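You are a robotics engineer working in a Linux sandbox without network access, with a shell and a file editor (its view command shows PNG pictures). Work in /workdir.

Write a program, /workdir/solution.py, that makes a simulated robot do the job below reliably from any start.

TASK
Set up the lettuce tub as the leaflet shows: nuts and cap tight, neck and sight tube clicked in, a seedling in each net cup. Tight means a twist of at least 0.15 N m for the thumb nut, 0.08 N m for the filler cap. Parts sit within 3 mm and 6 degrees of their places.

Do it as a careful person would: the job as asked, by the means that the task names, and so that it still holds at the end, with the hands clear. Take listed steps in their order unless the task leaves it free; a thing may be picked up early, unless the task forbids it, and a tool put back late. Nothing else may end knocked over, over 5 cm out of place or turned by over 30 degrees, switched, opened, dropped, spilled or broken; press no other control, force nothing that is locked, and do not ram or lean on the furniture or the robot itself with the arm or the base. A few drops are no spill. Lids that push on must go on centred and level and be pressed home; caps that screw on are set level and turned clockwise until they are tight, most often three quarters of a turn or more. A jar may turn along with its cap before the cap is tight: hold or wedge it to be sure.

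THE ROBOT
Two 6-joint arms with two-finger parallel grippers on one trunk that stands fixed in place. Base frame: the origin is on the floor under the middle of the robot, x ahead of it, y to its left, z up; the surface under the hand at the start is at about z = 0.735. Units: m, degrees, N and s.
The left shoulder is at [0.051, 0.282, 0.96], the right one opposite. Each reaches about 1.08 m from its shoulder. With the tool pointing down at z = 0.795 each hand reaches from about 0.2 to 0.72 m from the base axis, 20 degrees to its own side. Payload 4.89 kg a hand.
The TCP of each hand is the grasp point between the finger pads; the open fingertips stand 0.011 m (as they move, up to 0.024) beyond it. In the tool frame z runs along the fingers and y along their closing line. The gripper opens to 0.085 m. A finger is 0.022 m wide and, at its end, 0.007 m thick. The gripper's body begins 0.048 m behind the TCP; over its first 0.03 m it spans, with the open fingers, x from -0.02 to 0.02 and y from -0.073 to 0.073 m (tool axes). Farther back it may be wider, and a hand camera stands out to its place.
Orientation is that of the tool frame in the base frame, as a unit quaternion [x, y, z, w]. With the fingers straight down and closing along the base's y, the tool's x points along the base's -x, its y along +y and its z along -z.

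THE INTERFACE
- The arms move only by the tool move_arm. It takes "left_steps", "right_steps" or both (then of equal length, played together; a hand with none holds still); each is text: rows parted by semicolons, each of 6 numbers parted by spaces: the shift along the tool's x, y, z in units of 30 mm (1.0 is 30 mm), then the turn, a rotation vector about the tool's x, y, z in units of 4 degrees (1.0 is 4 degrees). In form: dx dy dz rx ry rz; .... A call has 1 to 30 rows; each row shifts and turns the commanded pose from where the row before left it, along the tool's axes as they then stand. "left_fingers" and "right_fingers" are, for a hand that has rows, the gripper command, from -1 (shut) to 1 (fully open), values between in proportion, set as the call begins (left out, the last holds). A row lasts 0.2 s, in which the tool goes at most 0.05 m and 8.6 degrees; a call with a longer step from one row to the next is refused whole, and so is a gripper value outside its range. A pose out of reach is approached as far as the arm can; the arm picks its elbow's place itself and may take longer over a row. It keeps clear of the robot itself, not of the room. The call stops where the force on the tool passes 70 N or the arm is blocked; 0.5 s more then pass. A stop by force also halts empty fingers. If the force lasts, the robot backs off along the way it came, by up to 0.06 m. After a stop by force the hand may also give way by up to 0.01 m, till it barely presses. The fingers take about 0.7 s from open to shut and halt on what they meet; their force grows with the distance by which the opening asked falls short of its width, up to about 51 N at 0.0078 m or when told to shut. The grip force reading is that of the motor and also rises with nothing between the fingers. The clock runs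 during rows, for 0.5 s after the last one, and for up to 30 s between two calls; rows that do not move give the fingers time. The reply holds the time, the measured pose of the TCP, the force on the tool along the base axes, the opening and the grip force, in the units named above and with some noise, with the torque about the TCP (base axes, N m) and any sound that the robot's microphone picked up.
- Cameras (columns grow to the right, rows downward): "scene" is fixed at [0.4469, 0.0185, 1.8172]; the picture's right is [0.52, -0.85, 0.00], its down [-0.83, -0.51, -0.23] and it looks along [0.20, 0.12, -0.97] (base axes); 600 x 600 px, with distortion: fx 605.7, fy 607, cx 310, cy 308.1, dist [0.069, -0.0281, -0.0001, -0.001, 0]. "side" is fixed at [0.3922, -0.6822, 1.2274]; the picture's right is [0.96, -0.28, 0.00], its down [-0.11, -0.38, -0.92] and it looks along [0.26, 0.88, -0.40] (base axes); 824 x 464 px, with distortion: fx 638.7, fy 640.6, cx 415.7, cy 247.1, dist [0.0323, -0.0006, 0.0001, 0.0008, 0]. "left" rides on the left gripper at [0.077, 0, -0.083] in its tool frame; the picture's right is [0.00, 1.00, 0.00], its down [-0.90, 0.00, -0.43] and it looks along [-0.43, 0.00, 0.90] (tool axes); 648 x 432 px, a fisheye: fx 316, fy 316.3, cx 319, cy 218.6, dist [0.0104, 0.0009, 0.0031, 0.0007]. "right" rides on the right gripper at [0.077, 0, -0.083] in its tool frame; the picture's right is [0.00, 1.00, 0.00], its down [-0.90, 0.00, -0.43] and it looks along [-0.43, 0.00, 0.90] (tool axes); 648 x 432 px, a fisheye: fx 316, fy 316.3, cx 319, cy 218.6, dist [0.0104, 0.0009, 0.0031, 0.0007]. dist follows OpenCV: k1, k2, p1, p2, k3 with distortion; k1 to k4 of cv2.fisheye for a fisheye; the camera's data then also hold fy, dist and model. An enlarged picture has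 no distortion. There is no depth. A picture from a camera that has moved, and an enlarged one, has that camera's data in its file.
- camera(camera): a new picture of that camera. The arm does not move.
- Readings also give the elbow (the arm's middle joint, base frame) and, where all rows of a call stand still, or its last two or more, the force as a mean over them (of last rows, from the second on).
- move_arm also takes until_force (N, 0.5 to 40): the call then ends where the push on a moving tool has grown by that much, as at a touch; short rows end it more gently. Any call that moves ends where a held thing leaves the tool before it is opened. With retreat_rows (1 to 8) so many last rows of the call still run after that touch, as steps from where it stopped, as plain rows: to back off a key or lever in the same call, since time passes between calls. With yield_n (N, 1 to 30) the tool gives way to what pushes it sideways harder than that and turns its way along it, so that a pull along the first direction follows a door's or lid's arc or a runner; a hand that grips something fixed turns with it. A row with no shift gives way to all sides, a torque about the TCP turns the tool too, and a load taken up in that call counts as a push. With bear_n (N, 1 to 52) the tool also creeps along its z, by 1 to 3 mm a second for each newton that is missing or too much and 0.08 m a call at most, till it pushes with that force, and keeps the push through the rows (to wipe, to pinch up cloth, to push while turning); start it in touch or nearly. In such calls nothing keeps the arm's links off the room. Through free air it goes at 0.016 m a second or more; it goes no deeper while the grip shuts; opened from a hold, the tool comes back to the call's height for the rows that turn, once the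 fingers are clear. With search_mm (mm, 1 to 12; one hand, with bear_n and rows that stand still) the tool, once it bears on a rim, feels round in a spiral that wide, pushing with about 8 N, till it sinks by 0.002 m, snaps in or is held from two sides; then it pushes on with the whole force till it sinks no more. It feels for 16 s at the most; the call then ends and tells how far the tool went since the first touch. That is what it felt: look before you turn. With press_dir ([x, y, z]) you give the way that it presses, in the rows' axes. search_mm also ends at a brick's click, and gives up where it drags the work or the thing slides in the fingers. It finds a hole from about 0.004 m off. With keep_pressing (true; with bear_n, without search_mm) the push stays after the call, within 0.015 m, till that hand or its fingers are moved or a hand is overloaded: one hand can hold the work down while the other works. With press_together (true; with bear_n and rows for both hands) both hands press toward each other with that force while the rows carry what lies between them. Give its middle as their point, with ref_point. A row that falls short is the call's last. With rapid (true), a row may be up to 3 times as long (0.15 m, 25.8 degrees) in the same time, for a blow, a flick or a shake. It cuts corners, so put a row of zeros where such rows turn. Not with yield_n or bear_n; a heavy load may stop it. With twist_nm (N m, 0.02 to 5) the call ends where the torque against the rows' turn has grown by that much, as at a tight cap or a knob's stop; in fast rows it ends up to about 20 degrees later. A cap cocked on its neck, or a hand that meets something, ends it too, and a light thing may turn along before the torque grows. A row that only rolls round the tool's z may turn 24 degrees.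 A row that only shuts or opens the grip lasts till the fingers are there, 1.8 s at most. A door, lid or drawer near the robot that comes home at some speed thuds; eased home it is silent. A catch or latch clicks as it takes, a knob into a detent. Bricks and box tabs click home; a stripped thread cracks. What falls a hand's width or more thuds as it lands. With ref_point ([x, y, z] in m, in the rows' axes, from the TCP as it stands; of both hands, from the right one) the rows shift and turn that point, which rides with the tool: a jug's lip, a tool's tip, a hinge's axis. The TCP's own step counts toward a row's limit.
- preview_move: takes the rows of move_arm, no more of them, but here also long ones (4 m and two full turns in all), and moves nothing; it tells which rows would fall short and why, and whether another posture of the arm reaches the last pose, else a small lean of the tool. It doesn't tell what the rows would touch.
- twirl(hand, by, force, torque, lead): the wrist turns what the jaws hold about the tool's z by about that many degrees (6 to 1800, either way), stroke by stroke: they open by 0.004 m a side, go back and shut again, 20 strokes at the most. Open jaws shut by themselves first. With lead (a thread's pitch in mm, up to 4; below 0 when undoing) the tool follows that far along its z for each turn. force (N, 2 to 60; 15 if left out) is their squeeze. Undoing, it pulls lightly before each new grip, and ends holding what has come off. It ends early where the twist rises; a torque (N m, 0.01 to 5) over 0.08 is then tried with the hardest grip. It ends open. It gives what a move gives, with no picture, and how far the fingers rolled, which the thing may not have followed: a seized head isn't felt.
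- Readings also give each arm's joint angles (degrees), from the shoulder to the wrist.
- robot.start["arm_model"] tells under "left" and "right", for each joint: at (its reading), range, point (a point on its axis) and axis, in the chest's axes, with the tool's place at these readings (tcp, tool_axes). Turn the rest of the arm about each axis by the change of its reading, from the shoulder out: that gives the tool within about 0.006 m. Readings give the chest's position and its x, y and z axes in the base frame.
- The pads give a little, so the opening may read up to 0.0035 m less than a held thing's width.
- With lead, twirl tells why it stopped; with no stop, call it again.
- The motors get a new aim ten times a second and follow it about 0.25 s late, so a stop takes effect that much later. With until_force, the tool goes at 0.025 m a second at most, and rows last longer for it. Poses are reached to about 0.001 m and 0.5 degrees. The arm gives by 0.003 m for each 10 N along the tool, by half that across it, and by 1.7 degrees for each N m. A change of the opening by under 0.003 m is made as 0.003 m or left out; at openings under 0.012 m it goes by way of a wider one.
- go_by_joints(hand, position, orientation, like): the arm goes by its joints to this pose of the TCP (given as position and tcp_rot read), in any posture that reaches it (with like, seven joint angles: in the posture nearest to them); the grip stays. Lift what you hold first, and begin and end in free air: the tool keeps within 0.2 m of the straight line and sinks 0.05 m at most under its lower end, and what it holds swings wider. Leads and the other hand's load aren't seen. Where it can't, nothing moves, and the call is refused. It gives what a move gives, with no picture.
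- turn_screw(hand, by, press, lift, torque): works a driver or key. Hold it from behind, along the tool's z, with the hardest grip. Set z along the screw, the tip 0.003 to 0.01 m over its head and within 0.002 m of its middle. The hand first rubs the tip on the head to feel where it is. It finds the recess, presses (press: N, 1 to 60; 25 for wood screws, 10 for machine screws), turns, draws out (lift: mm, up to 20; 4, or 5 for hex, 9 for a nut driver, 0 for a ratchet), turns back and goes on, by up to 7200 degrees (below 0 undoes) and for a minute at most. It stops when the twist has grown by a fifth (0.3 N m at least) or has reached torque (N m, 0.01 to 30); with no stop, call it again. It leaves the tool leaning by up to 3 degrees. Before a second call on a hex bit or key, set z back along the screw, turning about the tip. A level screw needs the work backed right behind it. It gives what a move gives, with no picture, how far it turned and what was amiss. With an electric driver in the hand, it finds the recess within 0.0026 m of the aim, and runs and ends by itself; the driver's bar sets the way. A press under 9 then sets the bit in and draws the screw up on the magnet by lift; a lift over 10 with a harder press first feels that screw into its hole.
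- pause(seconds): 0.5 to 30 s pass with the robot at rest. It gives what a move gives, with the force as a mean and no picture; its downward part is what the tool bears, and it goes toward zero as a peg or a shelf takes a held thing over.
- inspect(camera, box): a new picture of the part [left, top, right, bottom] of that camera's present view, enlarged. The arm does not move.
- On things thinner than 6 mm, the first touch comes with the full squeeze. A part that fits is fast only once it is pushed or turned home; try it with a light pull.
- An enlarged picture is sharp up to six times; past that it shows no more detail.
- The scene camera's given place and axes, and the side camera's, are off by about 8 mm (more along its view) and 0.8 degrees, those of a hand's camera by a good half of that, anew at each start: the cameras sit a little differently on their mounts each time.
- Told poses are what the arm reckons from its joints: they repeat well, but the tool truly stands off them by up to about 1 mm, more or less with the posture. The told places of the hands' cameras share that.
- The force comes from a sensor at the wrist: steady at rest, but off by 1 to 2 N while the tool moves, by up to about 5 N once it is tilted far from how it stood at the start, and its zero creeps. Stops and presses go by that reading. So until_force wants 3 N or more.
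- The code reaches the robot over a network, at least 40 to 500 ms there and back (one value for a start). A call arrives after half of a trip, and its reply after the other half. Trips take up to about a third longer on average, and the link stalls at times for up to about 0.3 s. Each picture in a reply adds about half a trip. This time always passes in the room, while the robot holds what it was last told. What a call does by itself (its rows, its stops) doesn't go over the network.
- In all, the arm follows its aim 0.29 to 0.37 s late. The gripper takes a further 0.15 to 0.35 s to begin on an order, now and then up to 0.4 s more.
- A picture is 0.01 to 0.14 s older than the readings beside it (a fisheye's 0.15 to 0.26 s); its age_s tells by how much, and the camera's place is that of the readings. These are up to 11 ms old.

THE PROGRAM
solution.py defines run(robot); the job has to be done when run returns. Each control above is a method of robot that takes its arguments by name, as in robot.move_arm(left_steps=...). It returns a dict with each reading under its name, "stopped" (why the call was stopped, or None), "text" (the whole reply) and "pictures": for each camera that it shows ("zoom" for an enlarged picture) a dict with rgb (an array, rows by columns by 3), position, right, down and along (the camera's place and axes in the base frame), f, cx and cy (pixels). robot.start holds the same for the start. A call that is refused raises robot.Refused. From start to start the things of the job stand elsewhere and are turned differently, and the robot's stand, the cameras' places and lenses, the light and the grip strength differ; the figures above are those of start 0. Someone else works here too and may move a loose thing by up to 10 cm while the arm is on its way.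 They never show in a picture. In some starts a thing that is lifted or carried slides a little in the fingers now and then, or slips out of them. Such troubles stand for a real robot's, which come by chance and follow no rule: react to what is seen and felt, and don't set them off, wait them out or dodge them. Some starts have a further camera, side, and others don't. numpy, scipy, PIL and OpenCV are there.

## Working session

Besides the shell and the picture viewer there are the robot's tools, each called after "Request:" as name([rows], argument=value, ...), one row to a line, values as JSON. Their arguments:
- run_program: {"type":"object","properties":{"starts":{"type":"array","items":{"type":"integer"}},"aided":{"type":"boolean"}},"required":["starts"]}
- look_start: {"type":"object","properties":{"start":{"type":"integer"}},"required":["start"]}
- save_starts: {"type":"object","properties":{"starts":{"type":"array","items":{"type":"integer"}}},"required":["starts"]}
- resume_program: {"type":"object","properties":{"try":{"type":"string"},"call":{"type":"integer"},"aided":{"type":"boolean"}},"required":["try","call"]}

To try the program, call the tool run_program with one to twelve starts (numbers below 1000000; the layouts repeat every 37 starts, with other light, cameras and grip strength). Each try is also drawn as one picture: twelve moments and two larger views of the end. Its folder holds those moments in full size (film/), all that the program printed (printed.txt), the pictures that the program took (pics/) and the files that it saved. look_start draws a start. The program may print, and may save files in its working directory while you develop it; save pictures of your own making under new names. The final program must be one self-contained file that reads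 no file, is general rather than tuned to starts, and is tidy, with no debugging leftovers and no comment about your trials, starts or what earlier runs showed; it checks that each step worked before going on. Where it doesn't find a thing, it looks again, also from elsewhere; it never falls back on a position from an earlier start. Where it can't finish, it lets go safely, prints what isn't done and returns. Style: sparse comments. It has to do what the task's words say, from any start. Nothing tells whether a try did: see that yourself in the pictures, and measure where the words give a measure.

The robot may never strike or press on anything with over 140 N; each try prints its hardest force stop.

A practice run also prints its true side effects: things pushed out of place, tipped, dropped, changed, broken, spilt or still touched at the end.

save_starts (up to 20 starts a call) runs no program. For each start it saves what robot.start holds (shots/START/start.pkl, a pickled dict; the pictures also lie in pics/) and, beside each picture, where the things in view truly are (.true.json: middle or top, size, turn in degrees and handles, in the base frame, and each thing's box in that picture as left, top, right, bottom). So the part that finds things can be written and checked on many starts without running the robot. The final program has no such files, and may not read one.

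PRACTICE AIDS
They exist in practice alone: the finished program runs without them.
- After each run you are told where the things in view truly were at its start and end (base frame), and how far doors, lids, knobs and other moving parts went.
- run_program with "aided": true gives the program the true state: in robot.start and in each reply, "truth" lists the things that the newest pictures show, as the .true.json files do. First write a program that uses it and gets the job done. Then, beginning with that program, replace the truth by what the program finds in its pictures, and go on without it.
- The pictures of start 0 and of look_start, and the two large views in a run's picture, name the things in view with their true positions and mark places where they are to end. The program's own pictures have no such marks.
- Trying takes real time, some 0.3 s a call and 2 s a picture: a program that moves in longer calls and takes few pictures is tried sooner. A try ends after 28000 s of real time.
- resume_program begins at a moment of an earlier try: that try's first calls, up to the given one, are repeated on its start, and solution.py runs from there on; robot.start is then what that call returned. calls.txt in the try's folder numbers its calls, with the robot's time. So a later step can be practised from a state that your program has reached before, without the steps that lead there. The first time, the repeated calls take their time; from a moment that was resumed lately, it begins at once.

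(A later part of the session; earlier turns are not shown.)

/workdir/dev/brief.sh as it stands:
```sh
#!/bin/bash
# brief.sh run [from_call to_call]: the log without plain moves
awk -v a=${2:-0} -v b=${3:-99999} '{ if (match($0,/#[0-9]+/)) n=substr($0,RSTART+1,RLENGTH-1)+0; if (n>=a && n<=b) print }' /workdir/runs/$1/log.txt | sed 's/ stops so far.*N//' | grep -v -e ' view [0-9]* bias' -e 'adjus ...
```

```bash
cd /workdir && cat src/5_plan.py src/6_hands.py
```

```text
# ---------------------------------------------------------------- grips

# Where on its axis a part is held, how far past that the fingertips reach, its width there and the
# opening to ask for, all in mm. The first hold is the best.
HOLDS = {
    FLOAT: [(75, 13, 5, 0), (48, 6, 5, 0), (14, 4, 30, 24), (14, 0, 30, 24)],
    NUT: [(9, 5.5, 25.6, 0), (9, 2, 25.6, 0), (9, -1, 25.6, 0)],
    TUBE: [(46, 20, 18, 0), (32, 5, 18, 0), (44, 4, 18, 0), (32, 2.5, 18, 0), (44, 1, 18, 0), (22, 1, 18, 0),
           (38, -1.5, 18, 0)],
    NECK: [(19, 5, 25.7, 0), (23.5, 3, 25.7, 0), (9, 5, 36, 0), (9, 1, 36, 0)],
    CAP: [(8, 5, 34.8, 28), (8, 1, 34.8, 28), (8, -2, 34.8, 28)],
    CUP: [(43, 4.5, 49, 45), (43, 1.5, 49, 45), (35.6, 7, 52, 46.5), (35.6, 2, 52, 46.5)],
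    SEEDLING: [(48, 7, 34.5, 32.3), (48, 3, 34.5, 32.3), (42, 5, 33.5, 32.3)],
    LID: [(13, 10, 12, 0)],
}
LEANS = (0, 10, 20, 32, 45, 55, 63, 72, 90, 110, 125, 138)


class Grip:
    """A pose of the tool in a part's own frame, with the openings that go with it."""

    def __init__(self, hold, rank, lean, roll, play):
        height, reach, self.width, self.ask = np.array(hold) * MM
        self.lean, self.opening = lean, self.width + play * MM
        self.R = turn([0, 180.0 + lean, 0]) @ turn(roll * UP)
        self.p = height * UP + self.R[:, 2] * (reach - tip_depth(self.width))
        past_axis = reach * abs(self.R[0, 2]) + 6 * MM * abs(self.R[2, 2])
        self.lack = max(4 * MM - past_axis, 0) * (roll == 0)  # a round part slips from so shallow a grip
        self.cost = 0.3 * rank + abs(lean) / 40 + 3 / play + 0.6 * self.lack / MM

    def poses(self, p, R):
        return p + R @ self.p, R @ self.R


@lru_cache(None)
def grips(shape):
    """The grips in which nothing but the pads meets the part."""
    if shape is LID:
        return [Grip(HOLDS[LID][0], 0, 0, roll, 20) for roll in (90, -90)]
    found, length = [], shape.height / MM
    if shape in (TUBE, NECK):
        found = [Grip((length / 2, reach, length, 0), rank, 90, roll, 11)
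                 for (rank, reach), roll in product(((4, 4), (6, 0)), (90, -90))]
    for (rank, hold), lean, play in product(enumerate(HOLDS[shape]), {*LEANS, *np.negative(LEANS)}, (13, 6)):
        grip = Grip(hold, rank, lean, 0, play)
        centres, radii = gripper(round(hold[2] + 2))
        pad = np.array(list(product(range(-11, 12), [hold[2] / 2 + 1], tip_depth(grip.width) / MM - np.arange(30))))
        gaps = shape.distance(placed(np.r_[centres, pad * MM], grip.p, grip.R) / MM)
        if np.min(gaps - 1.1 * np.pad(radii, (0, len(pad)))) > 0:
            found.append(grip)
    return found


def hand_costs(bench, arm, choices, p, R, *but):
    """How awkward each grip is on a part in each of the poses; infinite where it cannot be done."""
    costs = np.full((len(choices), len(R)), np.inf)
    tools = [np.array(v) for v in zip(*[grip.poses(p, R) for grip in choices])]
    spare = np.minimum(*[arm.spare(tools[0] + rise * UP, tools[1][..., 2]) for rise in (0, 0.07)])
    tilt, roll = angle(tools[1][..., 2], -UP), np.abs(arm.roll(*tools))
    usable = (spare > 0.012) & (tilt < 65) & (roll < 168)
    for opening in {grip.opening for grip in choices}:
        these = usable & np.array([grip.opening == opening for grip in choices])[:, None]
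        room = np.full(costs.shape, 99.0)
        for rise, weight in ((0, 3), (6, 1), (25, 1), (55, 1)):
            these &= room > 1.5
            if these.any():
                centres, radii = arm.body(tools[0][these] + rise * MM * UP, tools[1][these], opening)
                gaps = (bench.clearance(centres, *but) - radii) * np.where(radii, 0.4, weight)
                room[these] = np.minimum(room[these], gaps.min(-1))
        these &= room > 1.5
        costs[these] = (6 / room + tilt / 50 + (roll / 170) ** 2 + 0.01 / spare)[these]
    return costs


class Plan:
    """Which arm takes a thing by which grip, and how the thing is turned where it is set down."""

    def __init__(self, arm, grip, thing, goal, cost):
        self.arm, self.grip, self.thing, self.goal, self.cost = arm, grip, thing, goal, cost


def plan(bench, arms, thing, goals, without=(), lean=180, lack=1.5 * MM):
    """The easiest way to bring a thing to the first of the goals that can be reached, or None."""
    choices = [grip for grip in grips(thing.shape) if abs(grip.lean) <= lean and grip.lack <= lack]
    spins = turn(np.arange(0, 1 if thing.shape is LID else 360, 15)[:, None] * UP)
    leaves = np.abs(spins[:, 0, 1]) * (thing.shape is SEEDLING and thing.tilt < 1)
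    leaves = np.where(leaves < 0.75, 6 * leaves ** 2, np.inf)
    picks = [(arm, leaves + hand_costs(bench, arm, choices, thing.p, thing.R @ spins, thing, *without)) for arm in arms]
    picks = [(arm, pick) for arm, pick in picks if pick.min() < np.inf]
    for goal in goals if picks else ():
        plans, ends = [], spins @ goal.R if goal.tilt < 1 else goal.R @ spins[::12]
        for arm, pick in picks:
            able = np.flatnonzero(np.isfinite(pick.min(1)))
            place = hand_costs(bench, arm, [choices[i] for i in able], goal.p, ends, thing, *without)
            for i, row in zip(able, place):
                j, k = np.argmin(pick[i] + RNG.uniform(0, 0.1, len(spins))), np.argmin(row)
                grip = copy(choices[i])
                grip.p, grip.R = grip.poses(0, spins[j])
                end = Thing(thing.shape, goal.p, ends[k] @ spins[j].T)
                plans.append(Plan(arm, grip, thing, end, pick[i, j] + row[k] + grip.cost + 0.3 * arms.index(arm)))
        best = min(plans, key=lambda v: v.cost)
        if best.cost < np.inf:
            return best
    return None


# ---------------------------------------------------------------- looking, taking and putting down

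TILES = [(-200, 150), (110, 130), (-40, 330), (120, -160), (130, -440), (-190, -440), (-200, -140)]
SPOTS = list(product((-205, -275), (-60, -150, 30, -240, 120, -330)))


def tally(thing, records):
    return sum(thing.shape is other.shape and thing.overlaps(other) for other in records)


class Hands:
    """Both arms at the bench. One works while the other is parked."""

    def __init__(self, robot):
        self.bench, self.sounds = None, []
        self.left, self.right = Arm(robot, 'left', self.sounds), Arm(robot, 'right', self.sounds)
        self.arm, self.way, self.views, self.flopped, self.slipped = self.right, None, [], [], []

    @property
    def arms(self):
        return [self.arm, self.left if self.arm is self.right else self.right]

    def room(self, p, R):
        """The least gap in mm that the hand and its load have in each pose."""
        arm = self.arm
        if not self.bench:
            return (p[:, 2] - 0.98) / MM
        centres, radii = arm.body(p, R, arm.width)
        if arm.load:
            centres = np.concatenate([centres, placed(arm.load.hull, p, R)], 1)
            radii = np.r_[radii, 0 * arm.load.hull[:, 0]]
        carried = self.bench.lid if arm.load and arm.load.shape is LID else None
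        return np.min(self.bench.clearance(centres, carried) - radii, 1)

    def travel(self, p, R, opening=None):
        """Goes straight if the way is free, else up, across and down, and no higher than it must."""
        arm = self.arm
        rolls = arm.roll(arm.p, arm.R), arm.roll(p, R)

        def route(count, top, bow):
            t = np.linspace(0, 1, count)
            points = arm.p + t[:, None] * (p - arm.p)
            points[:, 2] = np.linspace(max(arm.p[2], top), max(p[2], top), count)
            z = unit(arm.R[:, 2] + t[:, None] * (R[:, 2] - arm.R[:, 2]))
            inward = bow * np.sin(np.pi * t) + np.clip(0.006 - 1.2 * arm.wrist(points, z)[2], 0, 0.03)
            points += inward[:, None] * unit((arm.shoulder - points) * [1, 1, 0])
            return points, arm.axes(points, z, rolls[0] + t * (rolls[1] - rolls[0]))

        spare = min(arm.spare(arm.p, arm.R[:, 2]) - 0.005, 0.002)
        for gap, top, bow in product((16, 7), min(arm.p[2], p[2]) + np.arange(0, 0.4, 0.02), (0, 0.08, -0.08)):
            points, axes = route(41, top, bow)
            if arm.spare(points, axes[..., 2]).min() > spare and self.room(points, axes).min() > gap:
                break
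        else:
            raise Trouble('there is no free way for the hand')
        pace = (0.6 if arm.load else 1) * gap / 16
        length = norm(np.diff(points, axis=0)).sum()
        swing = norm(turn_of(np.swapaxes(axes[:-1], 1, 2) @ axes[1:])).sum()
        across = list(zip(*route(int(max(length / 0.06, swing / 15) / pace) + 2, top, bow)))

        def upright(a, b, axes):
            count = int(norm(b - a) / 0.04 / pace) + 2
            return [(q, axes) for q in [*np.linspace(a, b, count)[1:], b, b]] if norm(b - a) > MM else []

        poses = upright(arm.p, *across[0]) + across[1:] + across[-1:] * 2 + upright(across[-1][0], p, R)
        arm.follow(*map(np.array, zip(*poses)), still=0, rapid=True, opening=opening)
        if not arm.stopped and 4 * MM < norm(arm.p - p) < 30 * MM:
            arm.line(p, R)
        if arm.stopped or norm(arm.p - p) > 12 * MM:
            raise Trouble(f'the hand did not arrive ({arm.stopped})')

    def park(self):
        arm = self.arm
        aside = min(self.bench.tub.p[1] + 0.33, 0.55) if arm is self.left and self.bench else 0.55 * arm.mirror
        p = np.array([0.37, aside, 1.08])
        self.travel(p, arm.axes(p, -UP, 0.0), OPEN)

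    def use(self, arm):
        if arm is not self.arm:
            self.park()
            self.arm = arm

    def turn_to(self, point):
        """Changes arms where the other one reaches a point much better."""
        self.use(max(self.arms, key=lambda arm: min(arm.spare(point, -UP), 0.03) + 0.02 * (arm is self.arm)))

    def view(self, point, half, distance, roll=0.0, lean=0):
        """Points the hand at a spot, as near to the way asked as it can, and takes a picture."""
        arm = self.arm
        z = np.repeat(-tilted(range(0, 56, 5), 30)[0][..., 2], 3, 0)
        extra = np.resize([0, 0.05, 0.1], len(z))
        p = point - (distance + extra)[:, None] * z
        R = arm.axes(p, z, np.full(len(z), roll))
        costs = angle(z, lean - UP) + 300 * extra + 1e3 * (arm.spare(p, z) < 0.02) + 1e3 * (self.room(p, R) < 25)
        best = np.argmin(costs)
        if costs[best] > 1e3:
            raise Trouble('the hand cannot get a view')
        self.travel(p[best], R[best], OPEN)
        return arm.look(point, half)

    # ------------------------------------------------------------ first look

    def find_tub(self):
        for x, y in ((0.66, 0.2), (0.6, -0.1), (0.45, 0.3)):
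            view = self.view(np.array([x, y, 0.8]), 0.35, 0.3)
            pixels = np.argwhere(cv2.erode(view.evidence[BLUE] * ~view.blind, np.ones((9, 9))) > 200)[:, ::-1]
            if len(pixels) > 3000:
                ray = view.rays(np.median(pixels, 0))
                centre = view.eye + ray * (0.79 - view.eye[2]) / ray[2] + 0.025 * UP
                tub = locate(TUB, centre, 0.06, np.arange(-85.0, 90, 5), [view])
                align(tub, [view], 20 * FLAT + [0, 0, 0, 0, 0, 5], reaches=(14, 10, 6, 4, 3))
                if tub.score > 0.7:
                    return tub
        raise Trouble('the tub is not in sight')

    def calibrate(self):
        """Learns how the hand's camera sits, from views of the tub. Returns the tub as this hand sees it."""
        tub, camera = self.bench.tub.copy(), self.arm.camera
        out = unit((tub.p - self.arm.shoulder) * [1, 1, 0])
        aside = np.cross(UP, out)
        views = [self.view(tub.p, 0.16, 0.18, roll, lean) for roll, lean in
                 ((0, 0), (110, 0), (40, 0.3 * out + 0.5 * aside), (-40, 0.3 * out - 0.5 * aside), (-110, 0))]
        for reaches in ((14, 10, 10, 6, 4, 2.5), (4, 2.5, 1.4, 1.2, 1.2)):
            rating = align(tub, views, np.array([20, 20, 1, 0.001, 0.001, 5]), reaches=reaches, camera=camera)
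        if rating < 0.3:
            raise Trouble('the views of the tub do not agree')
        return tub

    def survey(self):
        self.use(self.left)
        self.bench = Bench(self.find_tub())
        self.bench = bench = Bench(self.calibrate())
        views = []
        for arm, tiles in ((self.left, TILES[:3]), (self.right, TILES[3:])):
            self.use(arm)
            if arm is self.right:
                self.calibrate()
            seen = [self.view(bench.tub.at(x, y, -75), 0.2, 0.28) for x, y in tiles]
            balance(seen, placed(np.array(list(product(range(-350, -130, 20), range(-400, 400, 20), TABLE[5:]))) * MM,
                                 bench.tub.p, bench.tub.R))
            views += seen
        bench.find_leaflet(views)
        bench.find_lid(views[:3])
        for view in views:
            bench.scan(view)

    # ------------------------------------------------------------ single things

    def examine(self, thing):
        """Takes two close views. Returns the thing with its exact pose, or None if it is not there."""
        point, shape = thing.middle, thing.shape
        self.turn_to(point)
        first = np.copysign(50, self.arm.roll(self.arm.p, self.arm.R))
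        half, distance = (0.22, 0.24) if shape is LID else (0.11, 0.15)
        self.views = [self.view(point, half, distance, roll) for roll in (first, -first)]
        return self.pick_out(shape, point)

    def pick_out(self, shape, point):
        bench = self.bench
        if shape is LID:
            bench.find_lid(self.views)
        for view in self.views:
            bench.scan(view)
        if shape is LID:
            return bench.lid
        thing = min(bench.all(shape), key=lambda t: norm(t.middle - point) - 0.15 * t.score, default=None)
        if thing is None or norm(thing.middle - point) > 0.06:
            return None
        bench.study(thing, self.views)
        if thing.score < bench.enough(shape):
            bench.loose.remove(thing)
            return None
        return thing

    def look_around(self, point, roll=0.0):
        self.turn_to(point)
        view = self.view(point, 0.22, 0.27, roll)
        if not self.bench.lid:
            self.bench.find_lid([view])
        self.bench.scan(view)

    def flops(self, thing):
        return tally(thing, self.flopped)

    def find(self, shape):
        """Examines the handiest part of a kind, and searches the table if none is known."""
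        bench = self.bench
        places = [(bench.tub.at(x, y, -75), roll) for roll in (80.0, -80.0) for x, y in TILES + [(0, 0), (-200, 400)]]
        for _ in range(30):
            bench.missing = shape if len(places) < 9 else None
            known = [t for t in bench.all(shape) if self.flops(t) < 2 or not places]
            if known:
                thing = min(known, key=lambda t: norm(t.p - bench.tub.p) - t.score + self.flops(t) + t.tilt / 200)
                found = self.examine(thing)
                if found:
                    return found
                self.flopped.append(thing.copy())
                self.look_around(thing.middle)
            elif places:
                self.look_around(*places.pop(0))
        raise Trouble(f'no {shape.name} is in sight')

    def take(self, way):
        bench, arm, grip, thing, shape = self.bench, way.arm, way.grip, way.thing, way.thing.shape
        self.use(arm)
        p, R = grip.poses(thing.p, thing.R)
        self.travel(p + 0.055 * UP, R, grip.opening)
        self.way = way
        bench.confirm(thing, arm.look(thing.middle, max(0.06, shape.radius)), self.views)
        self.flopped.append(thing.copy())
        p, R = grip.poses(thing.p, thing.R)
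        arm.adjust(p * [1, 1, 0] + arm.p * UP, R)
        if arm.feel_down(p[2], 6 * MM, 5):
            raise Trouble(f'the fingers met something at the {shape.name}')
        arm.adjust(p, R)
        if grip.lack > 0.5 * MM:
            arm.line(p + grip.lack * R[:, 2], R, step=0.0012, until_force=4)
        ask = grip.ask
        if shape is SEEDLING:
            ask -= 1.2 * MM * min(tally(thing, self.slipped) + (thing.tilt > 1), 2)
            arm.grip(ask + 4.5 * MM)
        arm.grip(ask)
        if abs(arm.width - grip.width) > 6 * MM or arm.squeeze < 3 and shape is not SEEDLING:
            raise Trouble(f'the grip missed the {shape.name}')
        self.flopped.pop()
        arm.load = thing.seen_from(arm.p + R[:, 1] * dot(R[:, 1], p - arm.p), R)
        if thing in bench.loose:
            bench.loose.remove(thing)
        self.lift()

    def lift(self):
        """Lifts the load, and first draws it out from under a neighbour if need be."""
        arm = self.arm
        column = arm.held.hull + np.arange(3, 60, 6)[:, None, None] * MM * UP
        shifts = np.r_[[0 * UP], 12 * MM * heading(np.arange(0, 360, 45.0))]
        gaps = [min([t.distance(column + shift).min() for t in self.bench.loose], default=9) for shift in shifts]
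        if gaps[0] < 1.5 * (1 + (arm.load.shape is LID)) and max(gaps) > gaps[0] + 2:
            arm.line(arm.p + 4 * MM * UP)
            arm.line(arm.p + shifts[np.argmax(gaps)], step=0.004)
            self.way.thing.p = self.way.thing.p + shifts[np.argmax(gaps)]
        arm.line(arm.p + 0.025 * UP, step=0.008, still=0)
        if arm.stopped:
            raise Trouble(f'the {arm.load.shape.name} did not come up ({arm.stopped})')

    def tool_for(self, goal):
        R = goal.R @ self.arm.load.R.T
        return goal.p - R @ self.arm.load.p, R

    def refit_load(self, view):
        arm = self.arm
        held = arm.held
        view.screen([])
        slack = np.array([1.5, 0.5, 1.5, 4, 12, 0.3] if held.shape is NUT else [1.5, 0.3, 1.5, 0.3, 4, 0.3])
        settle(held, [view], slack, arm.R)
        align(held, [view], slack, arm.R)
        return held

    def holding(self):
        arm = self.arm
        if arm.load.shape is SEEDLING:
            return self.refit_load(arm.look(arm.held.middle, 0.06)).score > 0.4
        return arm.squeeze > 3 and arm.width > 3 * MM

    def let_go(self):
        arm = self.arm
        arm.grip(self.way.grip.opening)
        arm.load = self.way = None
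        arm.line(arm.p + 0.06 * UP, step=0.015, still=0)

    def free_spots(self, thing):
        """Poses for a thing on the bare table: standing, and then lying so that it can be stood up from there."""
        bench, shape = self.bench, thing.shape
        spots = [bench.tub.at(x, y, TABLE[5]) for x, y in SPOTS]
        spots = [p for p in spots if all(norm(t.middle - p) > 0.075 + t.shape.height / 2 for t in bench.loose)][:5]
        standing = [Thing(shape, p, np.eye(3)) for p in spots]
        yield from standing
        tilt = min(shape.rests, key=lambda t: abs(t - 90))
        for p in spots:
            lying = [Thing(shape, p + shape.sole(tilt) * UP - R @ shape.middle, R)
                     for R in turn(np.arange(0, 360, 30)[:, None] * UP) @ turn([0, tilt, 0])]
            ways = filter(None, [plan(bench, self.arms, t, standing, [thing]) for t in lying])
            yield from [way.thing for way in sorted(ways, key=lambda way: way.cost)]

    def put_down(self, goal):
        arm = self.arm
        p, R = self.tool_for(goal)
        self.travel(p + 0.03 * UP, R)
        arm.feel_down(p[2] - (1 if goal.shape is SEEDLING else 5) * MM, 10 * MM, 3)
        thing = goal.copy()
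        self.let_go()
        thing.score = 1.0
        if thing.shape is not LID:
            self.bench.loose.append(thing)

    def set_aside(self, thing, depth=0):
        """Stands a thing on a free spot, or else lays it there, or else clears a neighbour away."""
        bench, shape = self.bench, thing.shape
        others = sorted(set(bench.loose) - {thing}, key=lambda t: t.distance(thing.hull).min())[:3 * (depth < 2)]
        for lack, count in product((1.5 * MM, 6 * MM), range(len(others) + 1)):
            way = plan(bench, self.arms, thing, self.free_spots(thing), others[:count], lack=lack)
            if way and count:
                other = self.examine(others[count - 1])
                return other and self.set_aside(other, depth + 1)
            if way:
                self.take(way)
                return self.put_down(way.goal)
        self.flopped.append(thing.copy())
        raise Trouble(f'no grip fits the {shape.name} where it lies')

    def fetch(self, goal, lean):
        """Ends with a part in the hand, held so that it can go to the goal."""
        bench, shape = self.bench, goal.shape
        for _ in range(10):
            thing = self.find(shape)
            way = (thing.tilt < 1 or shape is LID) and plan(bench, self.arms, thing, [goal], lean=lean)
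            if way:
                return self.take(way)
            if thing.tilt < 1 and not self.flops(thing) and len(bench.all(shape)) > 1:
                self.flopped.append(thing.copy())
            elif shape is not LID:
                self.set_aside(thing)
        raise Trouble(f'the {shape.name} would not come to hand')

    def free_hand(self):
        """Puts back what the hand still holds."""
        arm = self.arm
        if arm.load:
            arm.line(arm.p + 0.05 * UP, step=0.008)
            if self.holding():
                return self.put_down(self.way.thing)
            self.slipped.append(self.way.thing.copy())
        if self.way:
            self.let_go()

    def recover(self):
        self.free_hand()
        self.look_around(self.arm.p * [1, 1, 0] + self.bench.ground(self.arm.p) * UP)

    def withdraw(self):
        with suppress(Trouble):
            self.free_hand()
        with suppress(Trouble):
            if self.arm.load:
                self.arm.feel_down(self.bench.ground(self.arm.p), force=3)
                self.let_go()
            self.park()
```

```bash
cd /workdir && cat src/7_job.py; cat dev/b.sh; ls runs | tail -30
```

```text
# ---------------------------------------------------------------- the job

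class Job(Hands):
    """The leaflet's steps. Heights are in mm over a part's final place."""

    @property
    def popped(self):
        return self.sounds[-1:] == ['pop']

    def aim(self, above, rim):
        """Holds the load over its goal and, once the lid is on, checks both in a picture."""
        arm, goal, shape = self.arm, self.way.goal, self.way.goal.shape
        p, R = self.tool_for(goal)
        self.travel(p + (above + 12) * MM * UP, R)
        if not self.bench.closed:
            return
        view = arm.look(goal.p + rim * MM * UP, 0.075)
        if shape is not TUBE:
            held = self.refit_load(view)
            if held.score < 0.3 or held.tilt > 12 and shape is not SEEDLING:
                raise Trouble(f'the {shape.name} sits badly in the fingers')
        self.bench.track(goal, view, arm.held)

    def lower(self, p, R, rim, rest):
        """Lowers the load past the height where a rim may catch it. Tells whether it came to rest in place."""
        arm, shape = self.arm, self.arm.load.shape
        arm.adjust(p * [1, 1, 0] + arm.p * UP, R)
        if not arm.feel_down(p[2] + (rim + 3) * MM):
            arm.adjust(p + (rim + 3) * MM * UP, R)
            arm.feel_down(p[2] + (rest - 2.5) * MM, min(rim + 5, 14) * MM)
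        if 'left the tool' in arm.stopped:
            raise Trouble(f'the {shape.name} left the fingers')
        caught = p[2] + (rest + min((rim - rest) / 2, 5)) * MM
        for _ in range(2):
            if arm.p[2] > caught and norm((arm.p - p)[:2]) < 4 * MM and shape is not SEEDLING:
                arm.press(8, search_mm=4)
        return arm.p[2] < caught + 1.5 * MM and norm((arm.p - p)[:2]) < 5.5 * MM

    def insert(self, above, rim, rest=0):
        arm = self.arm
        for twist in (0, 0.7, -0.7):
            self.aim(above, rim)
            p, R = self.tool_for(self.way.goal)
            if self.lower(p, turn(twist * UP) @ R, rim, rest):
                return
            arm.line(arm.p * [1, 1, 0] + (p + (above + 12) * MM) * UP, step=0.008)
        raise Trouble(f'the {arm.load.shape.name} did not go in')

    def drop_in(self, above, rim, rest=0):
        self.insert(above, rim, rest)
        self.let_go()

    def click_in(self, above, rim):
        self.insert(above, rim, 1.6)
        self.sounds.clear()
        for search in ({}, {'search_mm': 4}):
            self.arm.press(50, **search)
            if self.sounds[-1:] == ['snap']:
                return self.let_go()
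        raise Trouble(f'the {self.arm.load.shape.name} did not click')

    def press_on(self, part):
        """Presses on a part's top with shut fingers."""
        arm = self.arm
        p = part.p + (part.shape.height + tip_depth(0)) * UP
        self.travel(p + 0.025 * UP, arm.axes(p, -UP, arm.roll(arm.p, arm.R)), 0)
        arm.feel_down(p[2] - 3 * MM, 9 * MM)
        arm.press(50)
        arm.line(p + 0.025 * UP)

    def centre_on(self, part):
        """Brings the open fingers round a part on its thread, after pressing home the neck if that popped out."""
        arm, grip = self.arm, self.way.grip
        p = part.p + grip.p[2] * UP
        if self.popped:
            arm.grip(grip.opening)
            arm.line(p + 0.04 * UP, step=0.01)
            self.press_on(part)
            arm.grip(grip.opening)
            arm.feel_down(p[2])
        if norm((p - arm.p)[:2]) > 2 * MM:
            arm.grip(grip.opening)
            arm.adjust(p, arm.R)

    def screw_on(self, rim, pitch, torque):
        arm, goal, gone = self.arm, self.way.goal, 0
        self.sounds.clear()
        self.insert(rim, rim, THREAD)
        for _ in range(8):
            self.centre_on(Thing(goal.shape, goal.p + max(THREAD - gone, 0) * MM * UP, goal.R))
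            gone += arm.twirl(1800, pitch, torque=torque)
            if not self.popped and (arm.stopped or gone > 2 * THREAD):
                break
        if 'torque asked' in arm.stopped and gone > 0.75 * THREAD and not self.popped:
            return self.let_go()
        for _ in range(4):
            arm.twirl(-1800, -pitch)
            if arm.stopped:
                break
        arm.grip(self.way.grip.ask)
        raise Trouble(f'the {goal.shape.name} did not run down its thread')

    def steps(self):
        """Each part, its place, how far the fingers may lean on it, and how it is fitted."""
        yield FLOAT, (*RING_AT, BASIN[5]), 10, lambda: self.drop_in(10, 10)
        yield LID, (0, 0, LID_TOP), 0, lambda: self.drop_in(29, 17)
        for at in STUDS:
            yield NUT, (*at, -0.2), 0, lambda: self.screw_on(13, 1, 0.25)
        yield TUBE, (*RING_AT, -5.9), 0, lambda: self.click_in(30.5, 5.9)
        yield NECK, (*NECK_AT, -7.5), 0, lambda: self.click_in(7.5, 7.5)
        yield CAP, (*NECK_AT, 6.8), 0, lambda: self.screw_on(10.7, 2, 0.13)
        for at in CUPS_AT:
            yield CUP, (*at, -34.4), 20, lambda: self.drop_in(34.4, 34.4)
        for at in CUPS_AT:
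            yield SEEDLING, (*at, -27), 20, lambda: self.drop_in(39, 39, 2.5)

    def in_place(self, goal):
        """Whether a part that is only set in shows in its place, from here or from either side."""
        if self.bench.shows_in_place(goal, self.arm.look(goal.middle, 0.06)):
            return True
        self.turn_to(goal.middle)
        return any(self.bench.shows_in_place(goal, self.view(goal.middle, 0.06, 0.17, roll)) for roll in (70, -70))

    def fit(self, shape, at, lean, method):
        bench = self.bench
        for attempt in range(8):
            try:
                if attempt:
                    self.recover()
                    if shape in MARKS and self.in_place(bench.goal(shape, at)):
                        break
                self.fetch(bench.goal(shape, at), lean)
                method()
                if shape not in MARKS or self.in_place(bench.goal(shape, at)):
                    break
                raise Trouble(f'the {shape.name} does not show in its place')
            except (Trouble, ValueError) as trouble:
                print(f'Trying again: {trouble}.')
        else:
            raise Trouble(f'the {shape.name} could not be fitted')
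        goal = bench.goal(shape, at)
        if shape is LID:
            self.check_lid(goal)
        bench.loose = [t for t in bench.loose if not t.overlaps(goal)]
        bench.fitted.append(goal)

    def check_lid(self, goal):
        self.bench.lid, seen = goal, goal.copy()
        views = [self.view(goal.p, 0.16, 0.16, roll) for roll in (60, -60)]
        rating = align(seen, views, np.array([3, 3, 3, 1, 1, 1]), reaches=(6, 4, 2.5, 1.5))
        if rating < 0.3 or seen.p[2] - goal.p[2] > 5 * MM or seen.tilt > 2.5:
            raise Trouble('the lid does not lie on the tub')
        goal.p, goal.R = seen.p * [1, 1, 0] + goal.p * UP, frame(UP, seen.R[:, 0])

    def review(self):
        """Makes good what has been disturbed since it was fitted."""
        bench = self.bench
        self.turn_to(bench.lid.p)
        self.view(bench.lid.p, 0.16, 0.2)
        lost = [t for t in bench.done(SEEDLING) if not self.in_place(t)]
        bench.fitted = [t for t in bench.fitted if t not in lost]
        for shape, at, *rest in self.steps():
            if shape is SEEDLING and any(norm(t.p - bench.lid.at(*at)) < MM for t in lost):
                self.fit(shape, at, *rest)
        for part in bench.done(CAP) + bench.done(TUBE):
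            if self.popped:
                self.turn_to(part.p)
                self.press_on(part)
        if self.popped:
            raise Trouble('the neck or the sight tube has popped out')

    def assemble(self):
        for _ in range(2):
            with suppress(Trouble):
                self.survey()
                break
        else:
            self.survey()
        for step in self.steps():
            self.fit(*step)
        self.review()


def run(robot):
    job = Job(robot)
    try:
        job.assemble()
    except Trouble as trouble:
        left = [shape.name for shape, *_ in job.steps()][len(job.bench.fitted) if job.bench else 0:]
        print(f'Stopped: {trouble}. Not fitted: {", ".join(left) or "nothing"}.')
    job.withdraw()
#!/bin/bash
W=${4:-170} dev/brief.sh $1 $2 $3 | grep -v -e "fingers: -0.[0-9]*}" -e 'drift' | sed -e 's/ F \[[^]]*\]//' -e 's/ s0.00//' -e 's/^[0-9.]* #/#/' -e 's/ [0-9.]*s$//' -e 's/{until_force: \([0-9]\)}/uf\1/' -e 's/stopped in row [0-9]* ([a-z]* hand): //' | grep -v 'uf[0-9] [^T]*g[0-9.]* $'
019_start1
019_start10
019_start11
019_start2
019_start3
019_start5
019_start6
019_start7
019_start8
019_start9
020_start1
020_start10
020_start2
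020_start3
020_start5
020_start8
020_start9
021_start10
021_start2
021_start3
021_start5
021_start6
022_start12
022_start13
022_start14
022_start15
022_start16
022_start17
022_start18
022_start19
```

Request:
run_program(starts=[49,51,53,38,40,42], aided=true)

```text
start 49: the program ran to its end; ended at 2790 s after 1368 calls; force stops 0; side effects: none; picture: runs/023_start49/film.png
truly, at the start (base frame, m): level float middle [0.729, -0.146, 0.792], turned 21.0 degrees; holed tub lid middle [0.805, 0.46, 0.77], turned 0.0 degrees; net cup middle [0.677, -0.067, 0.767], turned -177.0 degrees; lettuce seedling middle [0.93, 0.354, 0.786], turned -90.0 degrees; net cup middle [0.6, -0.078, 0.758], turned -179.0 degrees; lettuce seedling middle [0.931, 0.284, 0.786], turned -23.0 degrees; net cup middle [0.76, -0.205, 0.767], turned -90.0 degrees; lettuce seedling middle [0.931, 0.216, 0.786], turned 44.0 degrees; net cup middle [0.845, -0.035, 0.767], turned -90.0 degrees; lettuce seedling middle [0.884, 0.133, 0.786], turned 52.0 degrees; net cup middle [0.845, -0.13, 0.767], turned 114.0 degrees; lettuce seedling middle [0.929, 0.075, 0.786], turned 178.0 degrees; net cup middle [0.845, -0.205, 0.767], turned -90.0 degrees; lettuce seedling middle [0.909, -0.035, 0.786], turned -81.0 degrees; thumb nut middle [0.536, -0.077, 0.742], turned -15.0 degrees; thumb nut middle [0.765, -0.057, 0.751], turned 98.0 degrees
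truly, at the end (base frame, m): level float middle [0.709, 0.08, 0.796], turned 18.0 degrees; holed tub lid middle [0.762, 0.18, 0.83], turned -91.0 degrees; net cup middle [0.716, 0.144, 0.809], turned 118.0 degrees; lettuce seedling middle [0.728, 0.236, 0.845], turned -66.0 degrees; net cup middle [0.809, 0.268, 0.809], turned -134.0 degrees; lettuce seedling middle [0.717, 0.268, 0.831], turned -3.0 degrees; net cup middle [0.717, 0.268, 0.809], turned -45.0 degrees; lettuce seedling middle [0.981, 0.201, 0.756], turned -11.0 degrees; net cup middle [0.809, 0.206, 0.809], turned -13.0 degrees; lettuce seedling middle [0.807, 0.143, 0.831], turned -61.0 degrees; net cup middle [0.808, 0.143, 0.809], turned 101.0 degrees; lettuce seedling middle [0.807, 0.206, 0.831], turned -131.0 degrees; net cup middle [0.714, 0.206, 0.809], turned -54.0 degrees; lettuce seedling middle [0.811, 0.267, 0.831], turned -18.0 degrees; thumb nut middle [0.759, 0.052, 0.833], turned -84.0 degrees; thumb nut middle [0.762, 0.308, 0.833], turned 98.0 degrees

start 51: the program ran to its end; ended at 3685 s after 1752 calls; force stops 0; side effects: lt plant0 broken; picture: runs/023_start51/film.png
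truly, at the start (base frame, m): level float middle [0.69, -0.17, 0.792], turned 147.0 degrees; holed tub lid middle [0.805, 0.36, 0.77], turned 0.0 degrees; net cup middle [0.76, -0.135, 0.767], turned -90.0 degrees; lettuce seedling middle [0.93, 0.254, 0.786], turned -90.0 degrees; net cup middle [0.76, -0.22, 0.767], turned -90.0 degrees; lettuce seedling middle [0.931, 0.185, 0.786], turned -23.0 degrees; net cup middle [0.486, -0.141, 0.758], turned -76.0 degrees; lettuce seedling middle [0.886, 0.121, 0.786], turned 170.0 degrees; net cup middle [0.852, -0.106, 0.767], turned -102.0 degrees; lettuce seedling middle [0.93, 0.046, 0.786], turned 111.0 degrees; net cup middle [0.845, -0.22, 0.767], turned -90.0 degrees; lettuce seedling middle [0.929, -0.025, 0.786], turned 178.0 degrees; net cup middle [0.871, -0.292, 0.767], turned -103.0 degrees; lettuce seedling middle [0.929, -0.096, 0.786], turned -115.0 degrees; thumb nut middle [0.751, -0.299, 0.751], turned 99.0 degrees; thumb nut middle [0.603, -0.142, 0.742], turned -45.0 degrees
truly, at the end (base frame, m): level float middle [0.707, -0.02, 0.796], turned 146.0 degrees; holed tub lid middle [0.759, 0.081, 0.83], turned -90.0 degrees; net cup middle [0.806, 0.106, 0.809], turned -102.0 degrees; lettuce seedling middle [0.963, 0.226, 0.764], turned 149.0 degrees; net cup middle [0.713, 0.169, 0.809], turned -48.0 degrees; lettuce seedling middle [0.806, 0.046, 0.831], turned 57.0 degrees; net cup middle [0.806, 0.045, 0.809], turned -77.0 degrees; lettuce seedling middle [0.714, 0.168, 0.831], turned -30.0 degrees; net cup middle [0.805, 0.17, 0.809], turned -116.0 degrees; lettuce seedling middle [0.891, 0.032, 0.758], turned -31.0 degrees; net cup middle [0.713, 0.107, 0.809], turned -120.0 degrees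; lettuce seedling middle [0.803, 0.169, 0.831], turned 179.0 degrees; net cup middle [0.714, 0.046, 0.809], turned -43.0 degrees; lettuce seedling middle [0.807, 0.108, 0.831], turned 105.0 degrees; thumb nut middle [0.748, -0.057, 0.832], turned 124.0 degrees; thumb nut middle [0.759, 0.209, 0.833], turned -24.0 degrees

start 53: the program ran to its end; ended at 1509 s after 851 calls; force stops 0; side effects: none; picture: runs/023_start53/film.png
truly, at the start (base frame, m): level float middle [0.596, -0.128, 0.792], turned -81.0 degrees; holed tub lid middle [0.705, 0.41, 0.77], turned 0.0 degrees; net cup middle [0.66, -0.085, 0.767], turned -90.0 degrees; lettuce seedling middle [0.83, 0.304, 0.786], turned -90.0 degrees; net cup middle [0.66, -0.17, 0.767], turned -90.0 degrees; lettuce seedling middle [0.831, 0.234, 0.786], turned -23.0 degrees; net cup middle [0.595, -0.191, 0.767], turned -99.0 degrees; lettuce seedling middle [0.831, 0.166, 0.786], turned 44.0 degrees; net cup middle [0.745, -0.085, 0.767], turned -90.0 degrees; lettuce seedling middle [0.83, 0.096, 0.786], turned 111.0 degrees; net cup middle [0.745, -0.17, 0.767], turned -90.0 degrees; lettuce seedling middle [0.829, 0.025, 0.786], turned 178.0 degrees; net cup middle [0.765, -0.261, 0.767], turned 178.0 degrees; lettuce seedling middle [0.829, -0.046, 0.786], turned -115.0 degrees; thumb nut middle [0.454, -0.162, 0.742], turned 28.0 degrees; thumb nut middle [0.505, -0.132, 0.742], turned 51.0 degrees
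truly, at the end (base frame, m): level float middle [0.614, 0.061, 0.765], turned 0.0 degrees; holed tub lid middle [0.661, 0.13, 0.83], turned -90.0 degrees; net cup middle [0.616, 0.094, 0.809], turned -69.0 degrees; lettuce seedling middle [0.616, 0.218, 0.831], turned -16.0 degrees; net cup middle [0.707, 0.093, 0.809], turned -80.0 degrees; lettuce seedling middle [0.706, 0.155, 0.831], turned -78.0 degrees; net cup middle [0.614, 0.156, 0.809], turned -13.0 degrees; lettuce seedling middle [0.709, 0.218, 0.831], turned -18.0 degrees; net cup middle [0.708, 0.218, 0.809], turned -54.0 degrees; lettuce seedling middle [0.707, 0.095, 0.831], turned 101.0 degrees; net cup middle [0.706, 0.155, 0.809], turned -60.0 degrees; lettuce seedling middle [0.615, 0.096, 0.831], turned 105.0 degrees; net cup middle [0.616, 0.218, 0.809], turned -61.0 degrees; lettuce seedling middle [0.614, 0.155, 0.831], turned -138.0 degrees; thumb nut middle [0.661, 0.257, 0.833], turned 4.0 degrees; thumb nut middle [0.661, 0.001, 0.833], turned 96.0 degrees

start 38: the program ran to its end; ended at 2130 s after 1102 calls; force stops 0; side effects: none; picture: runs/023_start38/film.png
truly, at the start (base frame, m): level float middle [0.545, -0.2, 0.783], turned -170.0 degrees; holed tub lid middle [0.805, 0.41, 0.77], turned 0.0 degrees; net cup middle [0.76, -0.085, 0.767], turned -90.0 degrees; lettuce seedling middle [0.93, 0.304, 0.786], turned -90.0 degrees; net cup middle [0.482, -0.095, 0.758], turned 122.0 degrees; lettuce seedling middle [0.931, 0.234, 0.786], turned -23.0 degrees; net cup middle [0.731, -0.19, 0.767], turned 74.0 degrees; lettuce seedling middle [0.931, 0.166, 0.786], turned 44.0 degrees; net cup middle [0.85, -0.062, 0.767], turned -19.0 degrees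; lettuce seedling middle [0.93, 0.096, 0.786], turned 111.0 degrees; net cup middle [0.845, -0.17, 0.767], turned -90.0 degrees; lettuce seedling middle [0.929, 0.025, 0.786], turned 178.0 degrees; net cup middle [0.929, -0.101, 0.767], turned 2.0 degrees; lettuce seedling middle [0.876, 0.095, 0.786], turned 89.0 degrees; thumb nut middle [0.691, -0.281, 0.751], turned -70.0 degrees; thumb nut middle [0.642, -0.27, 0.751], turned -4.0 degrees
truly, at the end (base frame, m): level float middle [0.709, 0.028, 0.796], turned -152.0 degrees; holed tub lid middle [0.76, 0.128, 0.83], turned -89.0 degrees; net cup middle [0.805, 0.217, 0.809], turned -92.0 degrees; lettuce seedling middle [0.714, 0.153, 0.831], turned 103.0 degrees; net cup middle [0.713, 0.215, 0.809], turned -164.0 degrees; lettuce seedling middle [0.985, 0.209, 0.75], turned -36.0 degrees; net cup middle [0.716, 0.091, 0.809], turned 118.0 degrees; lettuce seedling middle [0.805, 0.216, 0.831], turned -13.0 degrees; net cup middle [0.806, 0.155, 0.809], turned 72.0 degrees; lettuce seedling middle [0.804, 0.154, 0.831], turned -169.0 degrees; net cup middle [0.714, 0.153, 0.809], turned -149.0 degrees; lettuce seedling middle [0.807, 0.091, 0.831], turned -145.0 degrees; net cup middle [0.807, 0.093, 0.809], turned 2.0 degrees; lettuce seedling middle [0.712, 0.218, 0.831], turned 116.0 degrees; thumb nut middle [0.761, 0.001, 0.833], turned -143.0 degrees; thumb nut middle [0.759, 0.257, 0.833], turned -23.0 degrees

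start 40: the program ran to its end; ended at 3042 s after 1845 calls; force stops 0; side effects: none; picture: runs/023_start40/film.png
truly, at the start (base frame, m): level float middle [0.356, -0.01, 0.783], turned 4.0 degrees; holed tub lid middle [0.655, 0.51, 0.77], turned 0.0 degrees; net cup middle [0.592, -0.033, 0.767], turned 160.0 degrees; lettuce seedling middle [0.78, 0.404, 0.786], turned -90.0 degrees; net cup middle [0.422, -0.013, 0.758], turned -166.0 degrees; lettuce seedling middle [0.781, 0.335, 0.786], turned -23.0 degrees; net cup middle [0.651, -0.157, 0.767], turned 45.0 degrees; lettuce seedling middle [0.781, 0.266, 0.786], turned 44.0 degrees; net cup middle [0.684, 0.026, 0.767], turned -72.0 degrees; lettuce seedling middle [0.78, 0.196, 0.786], turned 111.0 degrees; net cup middle [0.723, -0.06, 0.767], turned 96.0 degrees; lettuce seedling middle [0.779, 0.125, 0.786], turned 178.0 degrees; net cup middle [0.739, -0.168, 0.767], turned -122.0 degrees; lettuce seedling middle [0.779, 0.054, 0.786], turned -115.0 degrees; thumb nut middle [0.555, -0.118, 0.751], turned 118.0 degrees; thumb nut middle [0.507, 0.011, 0.751], turned -109.0 degrees
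truly, at the end (base frame, m): level float middle [0.563, 0.129, 0.796], turned 46.0 degrees; holed tub lid middle [0.613, 0.228, 0.83], turned -90.0 degrees; net cup middle [0.66, 0.191, 0.809], turned 109.0 degrees; lettuce seedling middle [0.742, 0.177, 0.759], turned 171.0 degrees; net cup middle [0.659, 0.317, 0.809], turned -137.0 degrees; lettuce seedling middle [0.658, 0.255, 0.831], turned -75.0 degrees; net cup middle [0.566, 0.316, 0.809], turned 86.0 degrees; lettuce seedling middle [0.66, 0.318, 0.831], turned -16.0 degrees; net cup middle [0.659, 0.255, 0.809], turned 18.0 degrees; lettuce seedling middle [0.725, 0.22, 0.766], turned 161.0 degrees; net cup middle [0.688, 0.22, 0.846], turned 157.0 degrees; lettuce seedling middle [0.563, 0.191, 0.791], turned 28.0 degrees; net cup middle [0.568, 0.253, 0.809], turned -128.0 degrees; lettuce seedling middle [0.567, 0.316, 0.831], turned -17.0 degrees; thumb nut middle [0.616, 0.101, 0.833], turned 89.0 degrees; thumb nut middle [0.613, 0.357, 0.833], turned -54.0 degrees

start 42: the program ran to its end; ended at 1971 s after 928 calls; force stops 0; side effects: none; picture: runs/023_start42/film.png
truly, at the start (base frame, m): level float middle [0.68, -0.13, 0.792], turned -90.0 degrees; holed tub lid middle [0.805, 0.36, 0.77], turned 0.0 degrees; net cup middle [0.569, -0.265, 0.758], turned -96.0 degrees; lettuce seedling middle [0.93, 0.254, 0.786], turned -90.0 degrees; net cup middle [0.76, -0.195, 0.767], turned -22.0 degrees; lettuce seedling middle [0.931, 0.184, 0.786], turned -23.0 degrees; net cup middle [0.731, -0.299, 0.767], turned 62.0 degrees; lettuce seedling middle [0.931, 0.116, 0.786], turned 44.0 degrees; net cup middle [0.845, -0.135, 0.767], turned -90.0 degrees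; lettuce seedling middle [0.93, 0.046, 0.786], turned 111.0 degrees; net cup middle [0.845, -0.22, 0.767], turned -90.0 degrees; lettuce seedling middle [0.929, -0.025, 0.786], turned 178.0 degrees; net cup middle [0.958, -0.187, 0.767], turned -1.0 degrees; lettuce seedling middle [0.783, -0.128, 0.786], turned -177.0 degrees; thumb nut middle [0.647, -0.184, 0.751], turned -88.0 degrees; thumb nut middle [0.485, -0.244, 0.742], turned -64.0 degrees
truly, at the end (base frame, m): level float middle [0.708, -0.02, 0.796], turned -69.0 degrees; holed tub lid middle [0.76, 0.08, 0.83], turned -90.0 degrees; net cup middle [0.715, 0.044, 0.809], turned -60.0 degrees; lettuce seedling middle [0.712, 0.043, 0.831], turned -155.0 degrees; net cup middle [0.715, 0.168, 0.809], turned 64.0 degrees; lettuce seedling middle [0.717, 0.168, 0.831], turned -3.0 degrees; net cup middle [0.806, 0.043, 0.809], turned 1.0 degrees; lettuce seedling middle [0.809, 0.167, 0.831], turned -32.0 degrees; net cup middle [0.807, 0.106, 0.809], turned -16.0 degrees; lettuce seedling middle [0.874, 0.012, 0.761], turned 167.0 degrees; net cup middle [0.806, 0.167, 0.809], turned -33.0 degrees; lettuce seedling middle [0.806, 0.106, 0.831], turned -166.0 degrees; net cup middle [0.715, 0.106, 0.809], turned -61.0 degrees; lettuce seedling middle [0.806, 0.041, 0.831], turned -122.0 degrees; thumb nut middle [0.76, 0.207, 0.833], turned -60.0 degrees; thumb nut middle [0.759, -0.049, 0.833], turned -52.0 degrees
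```

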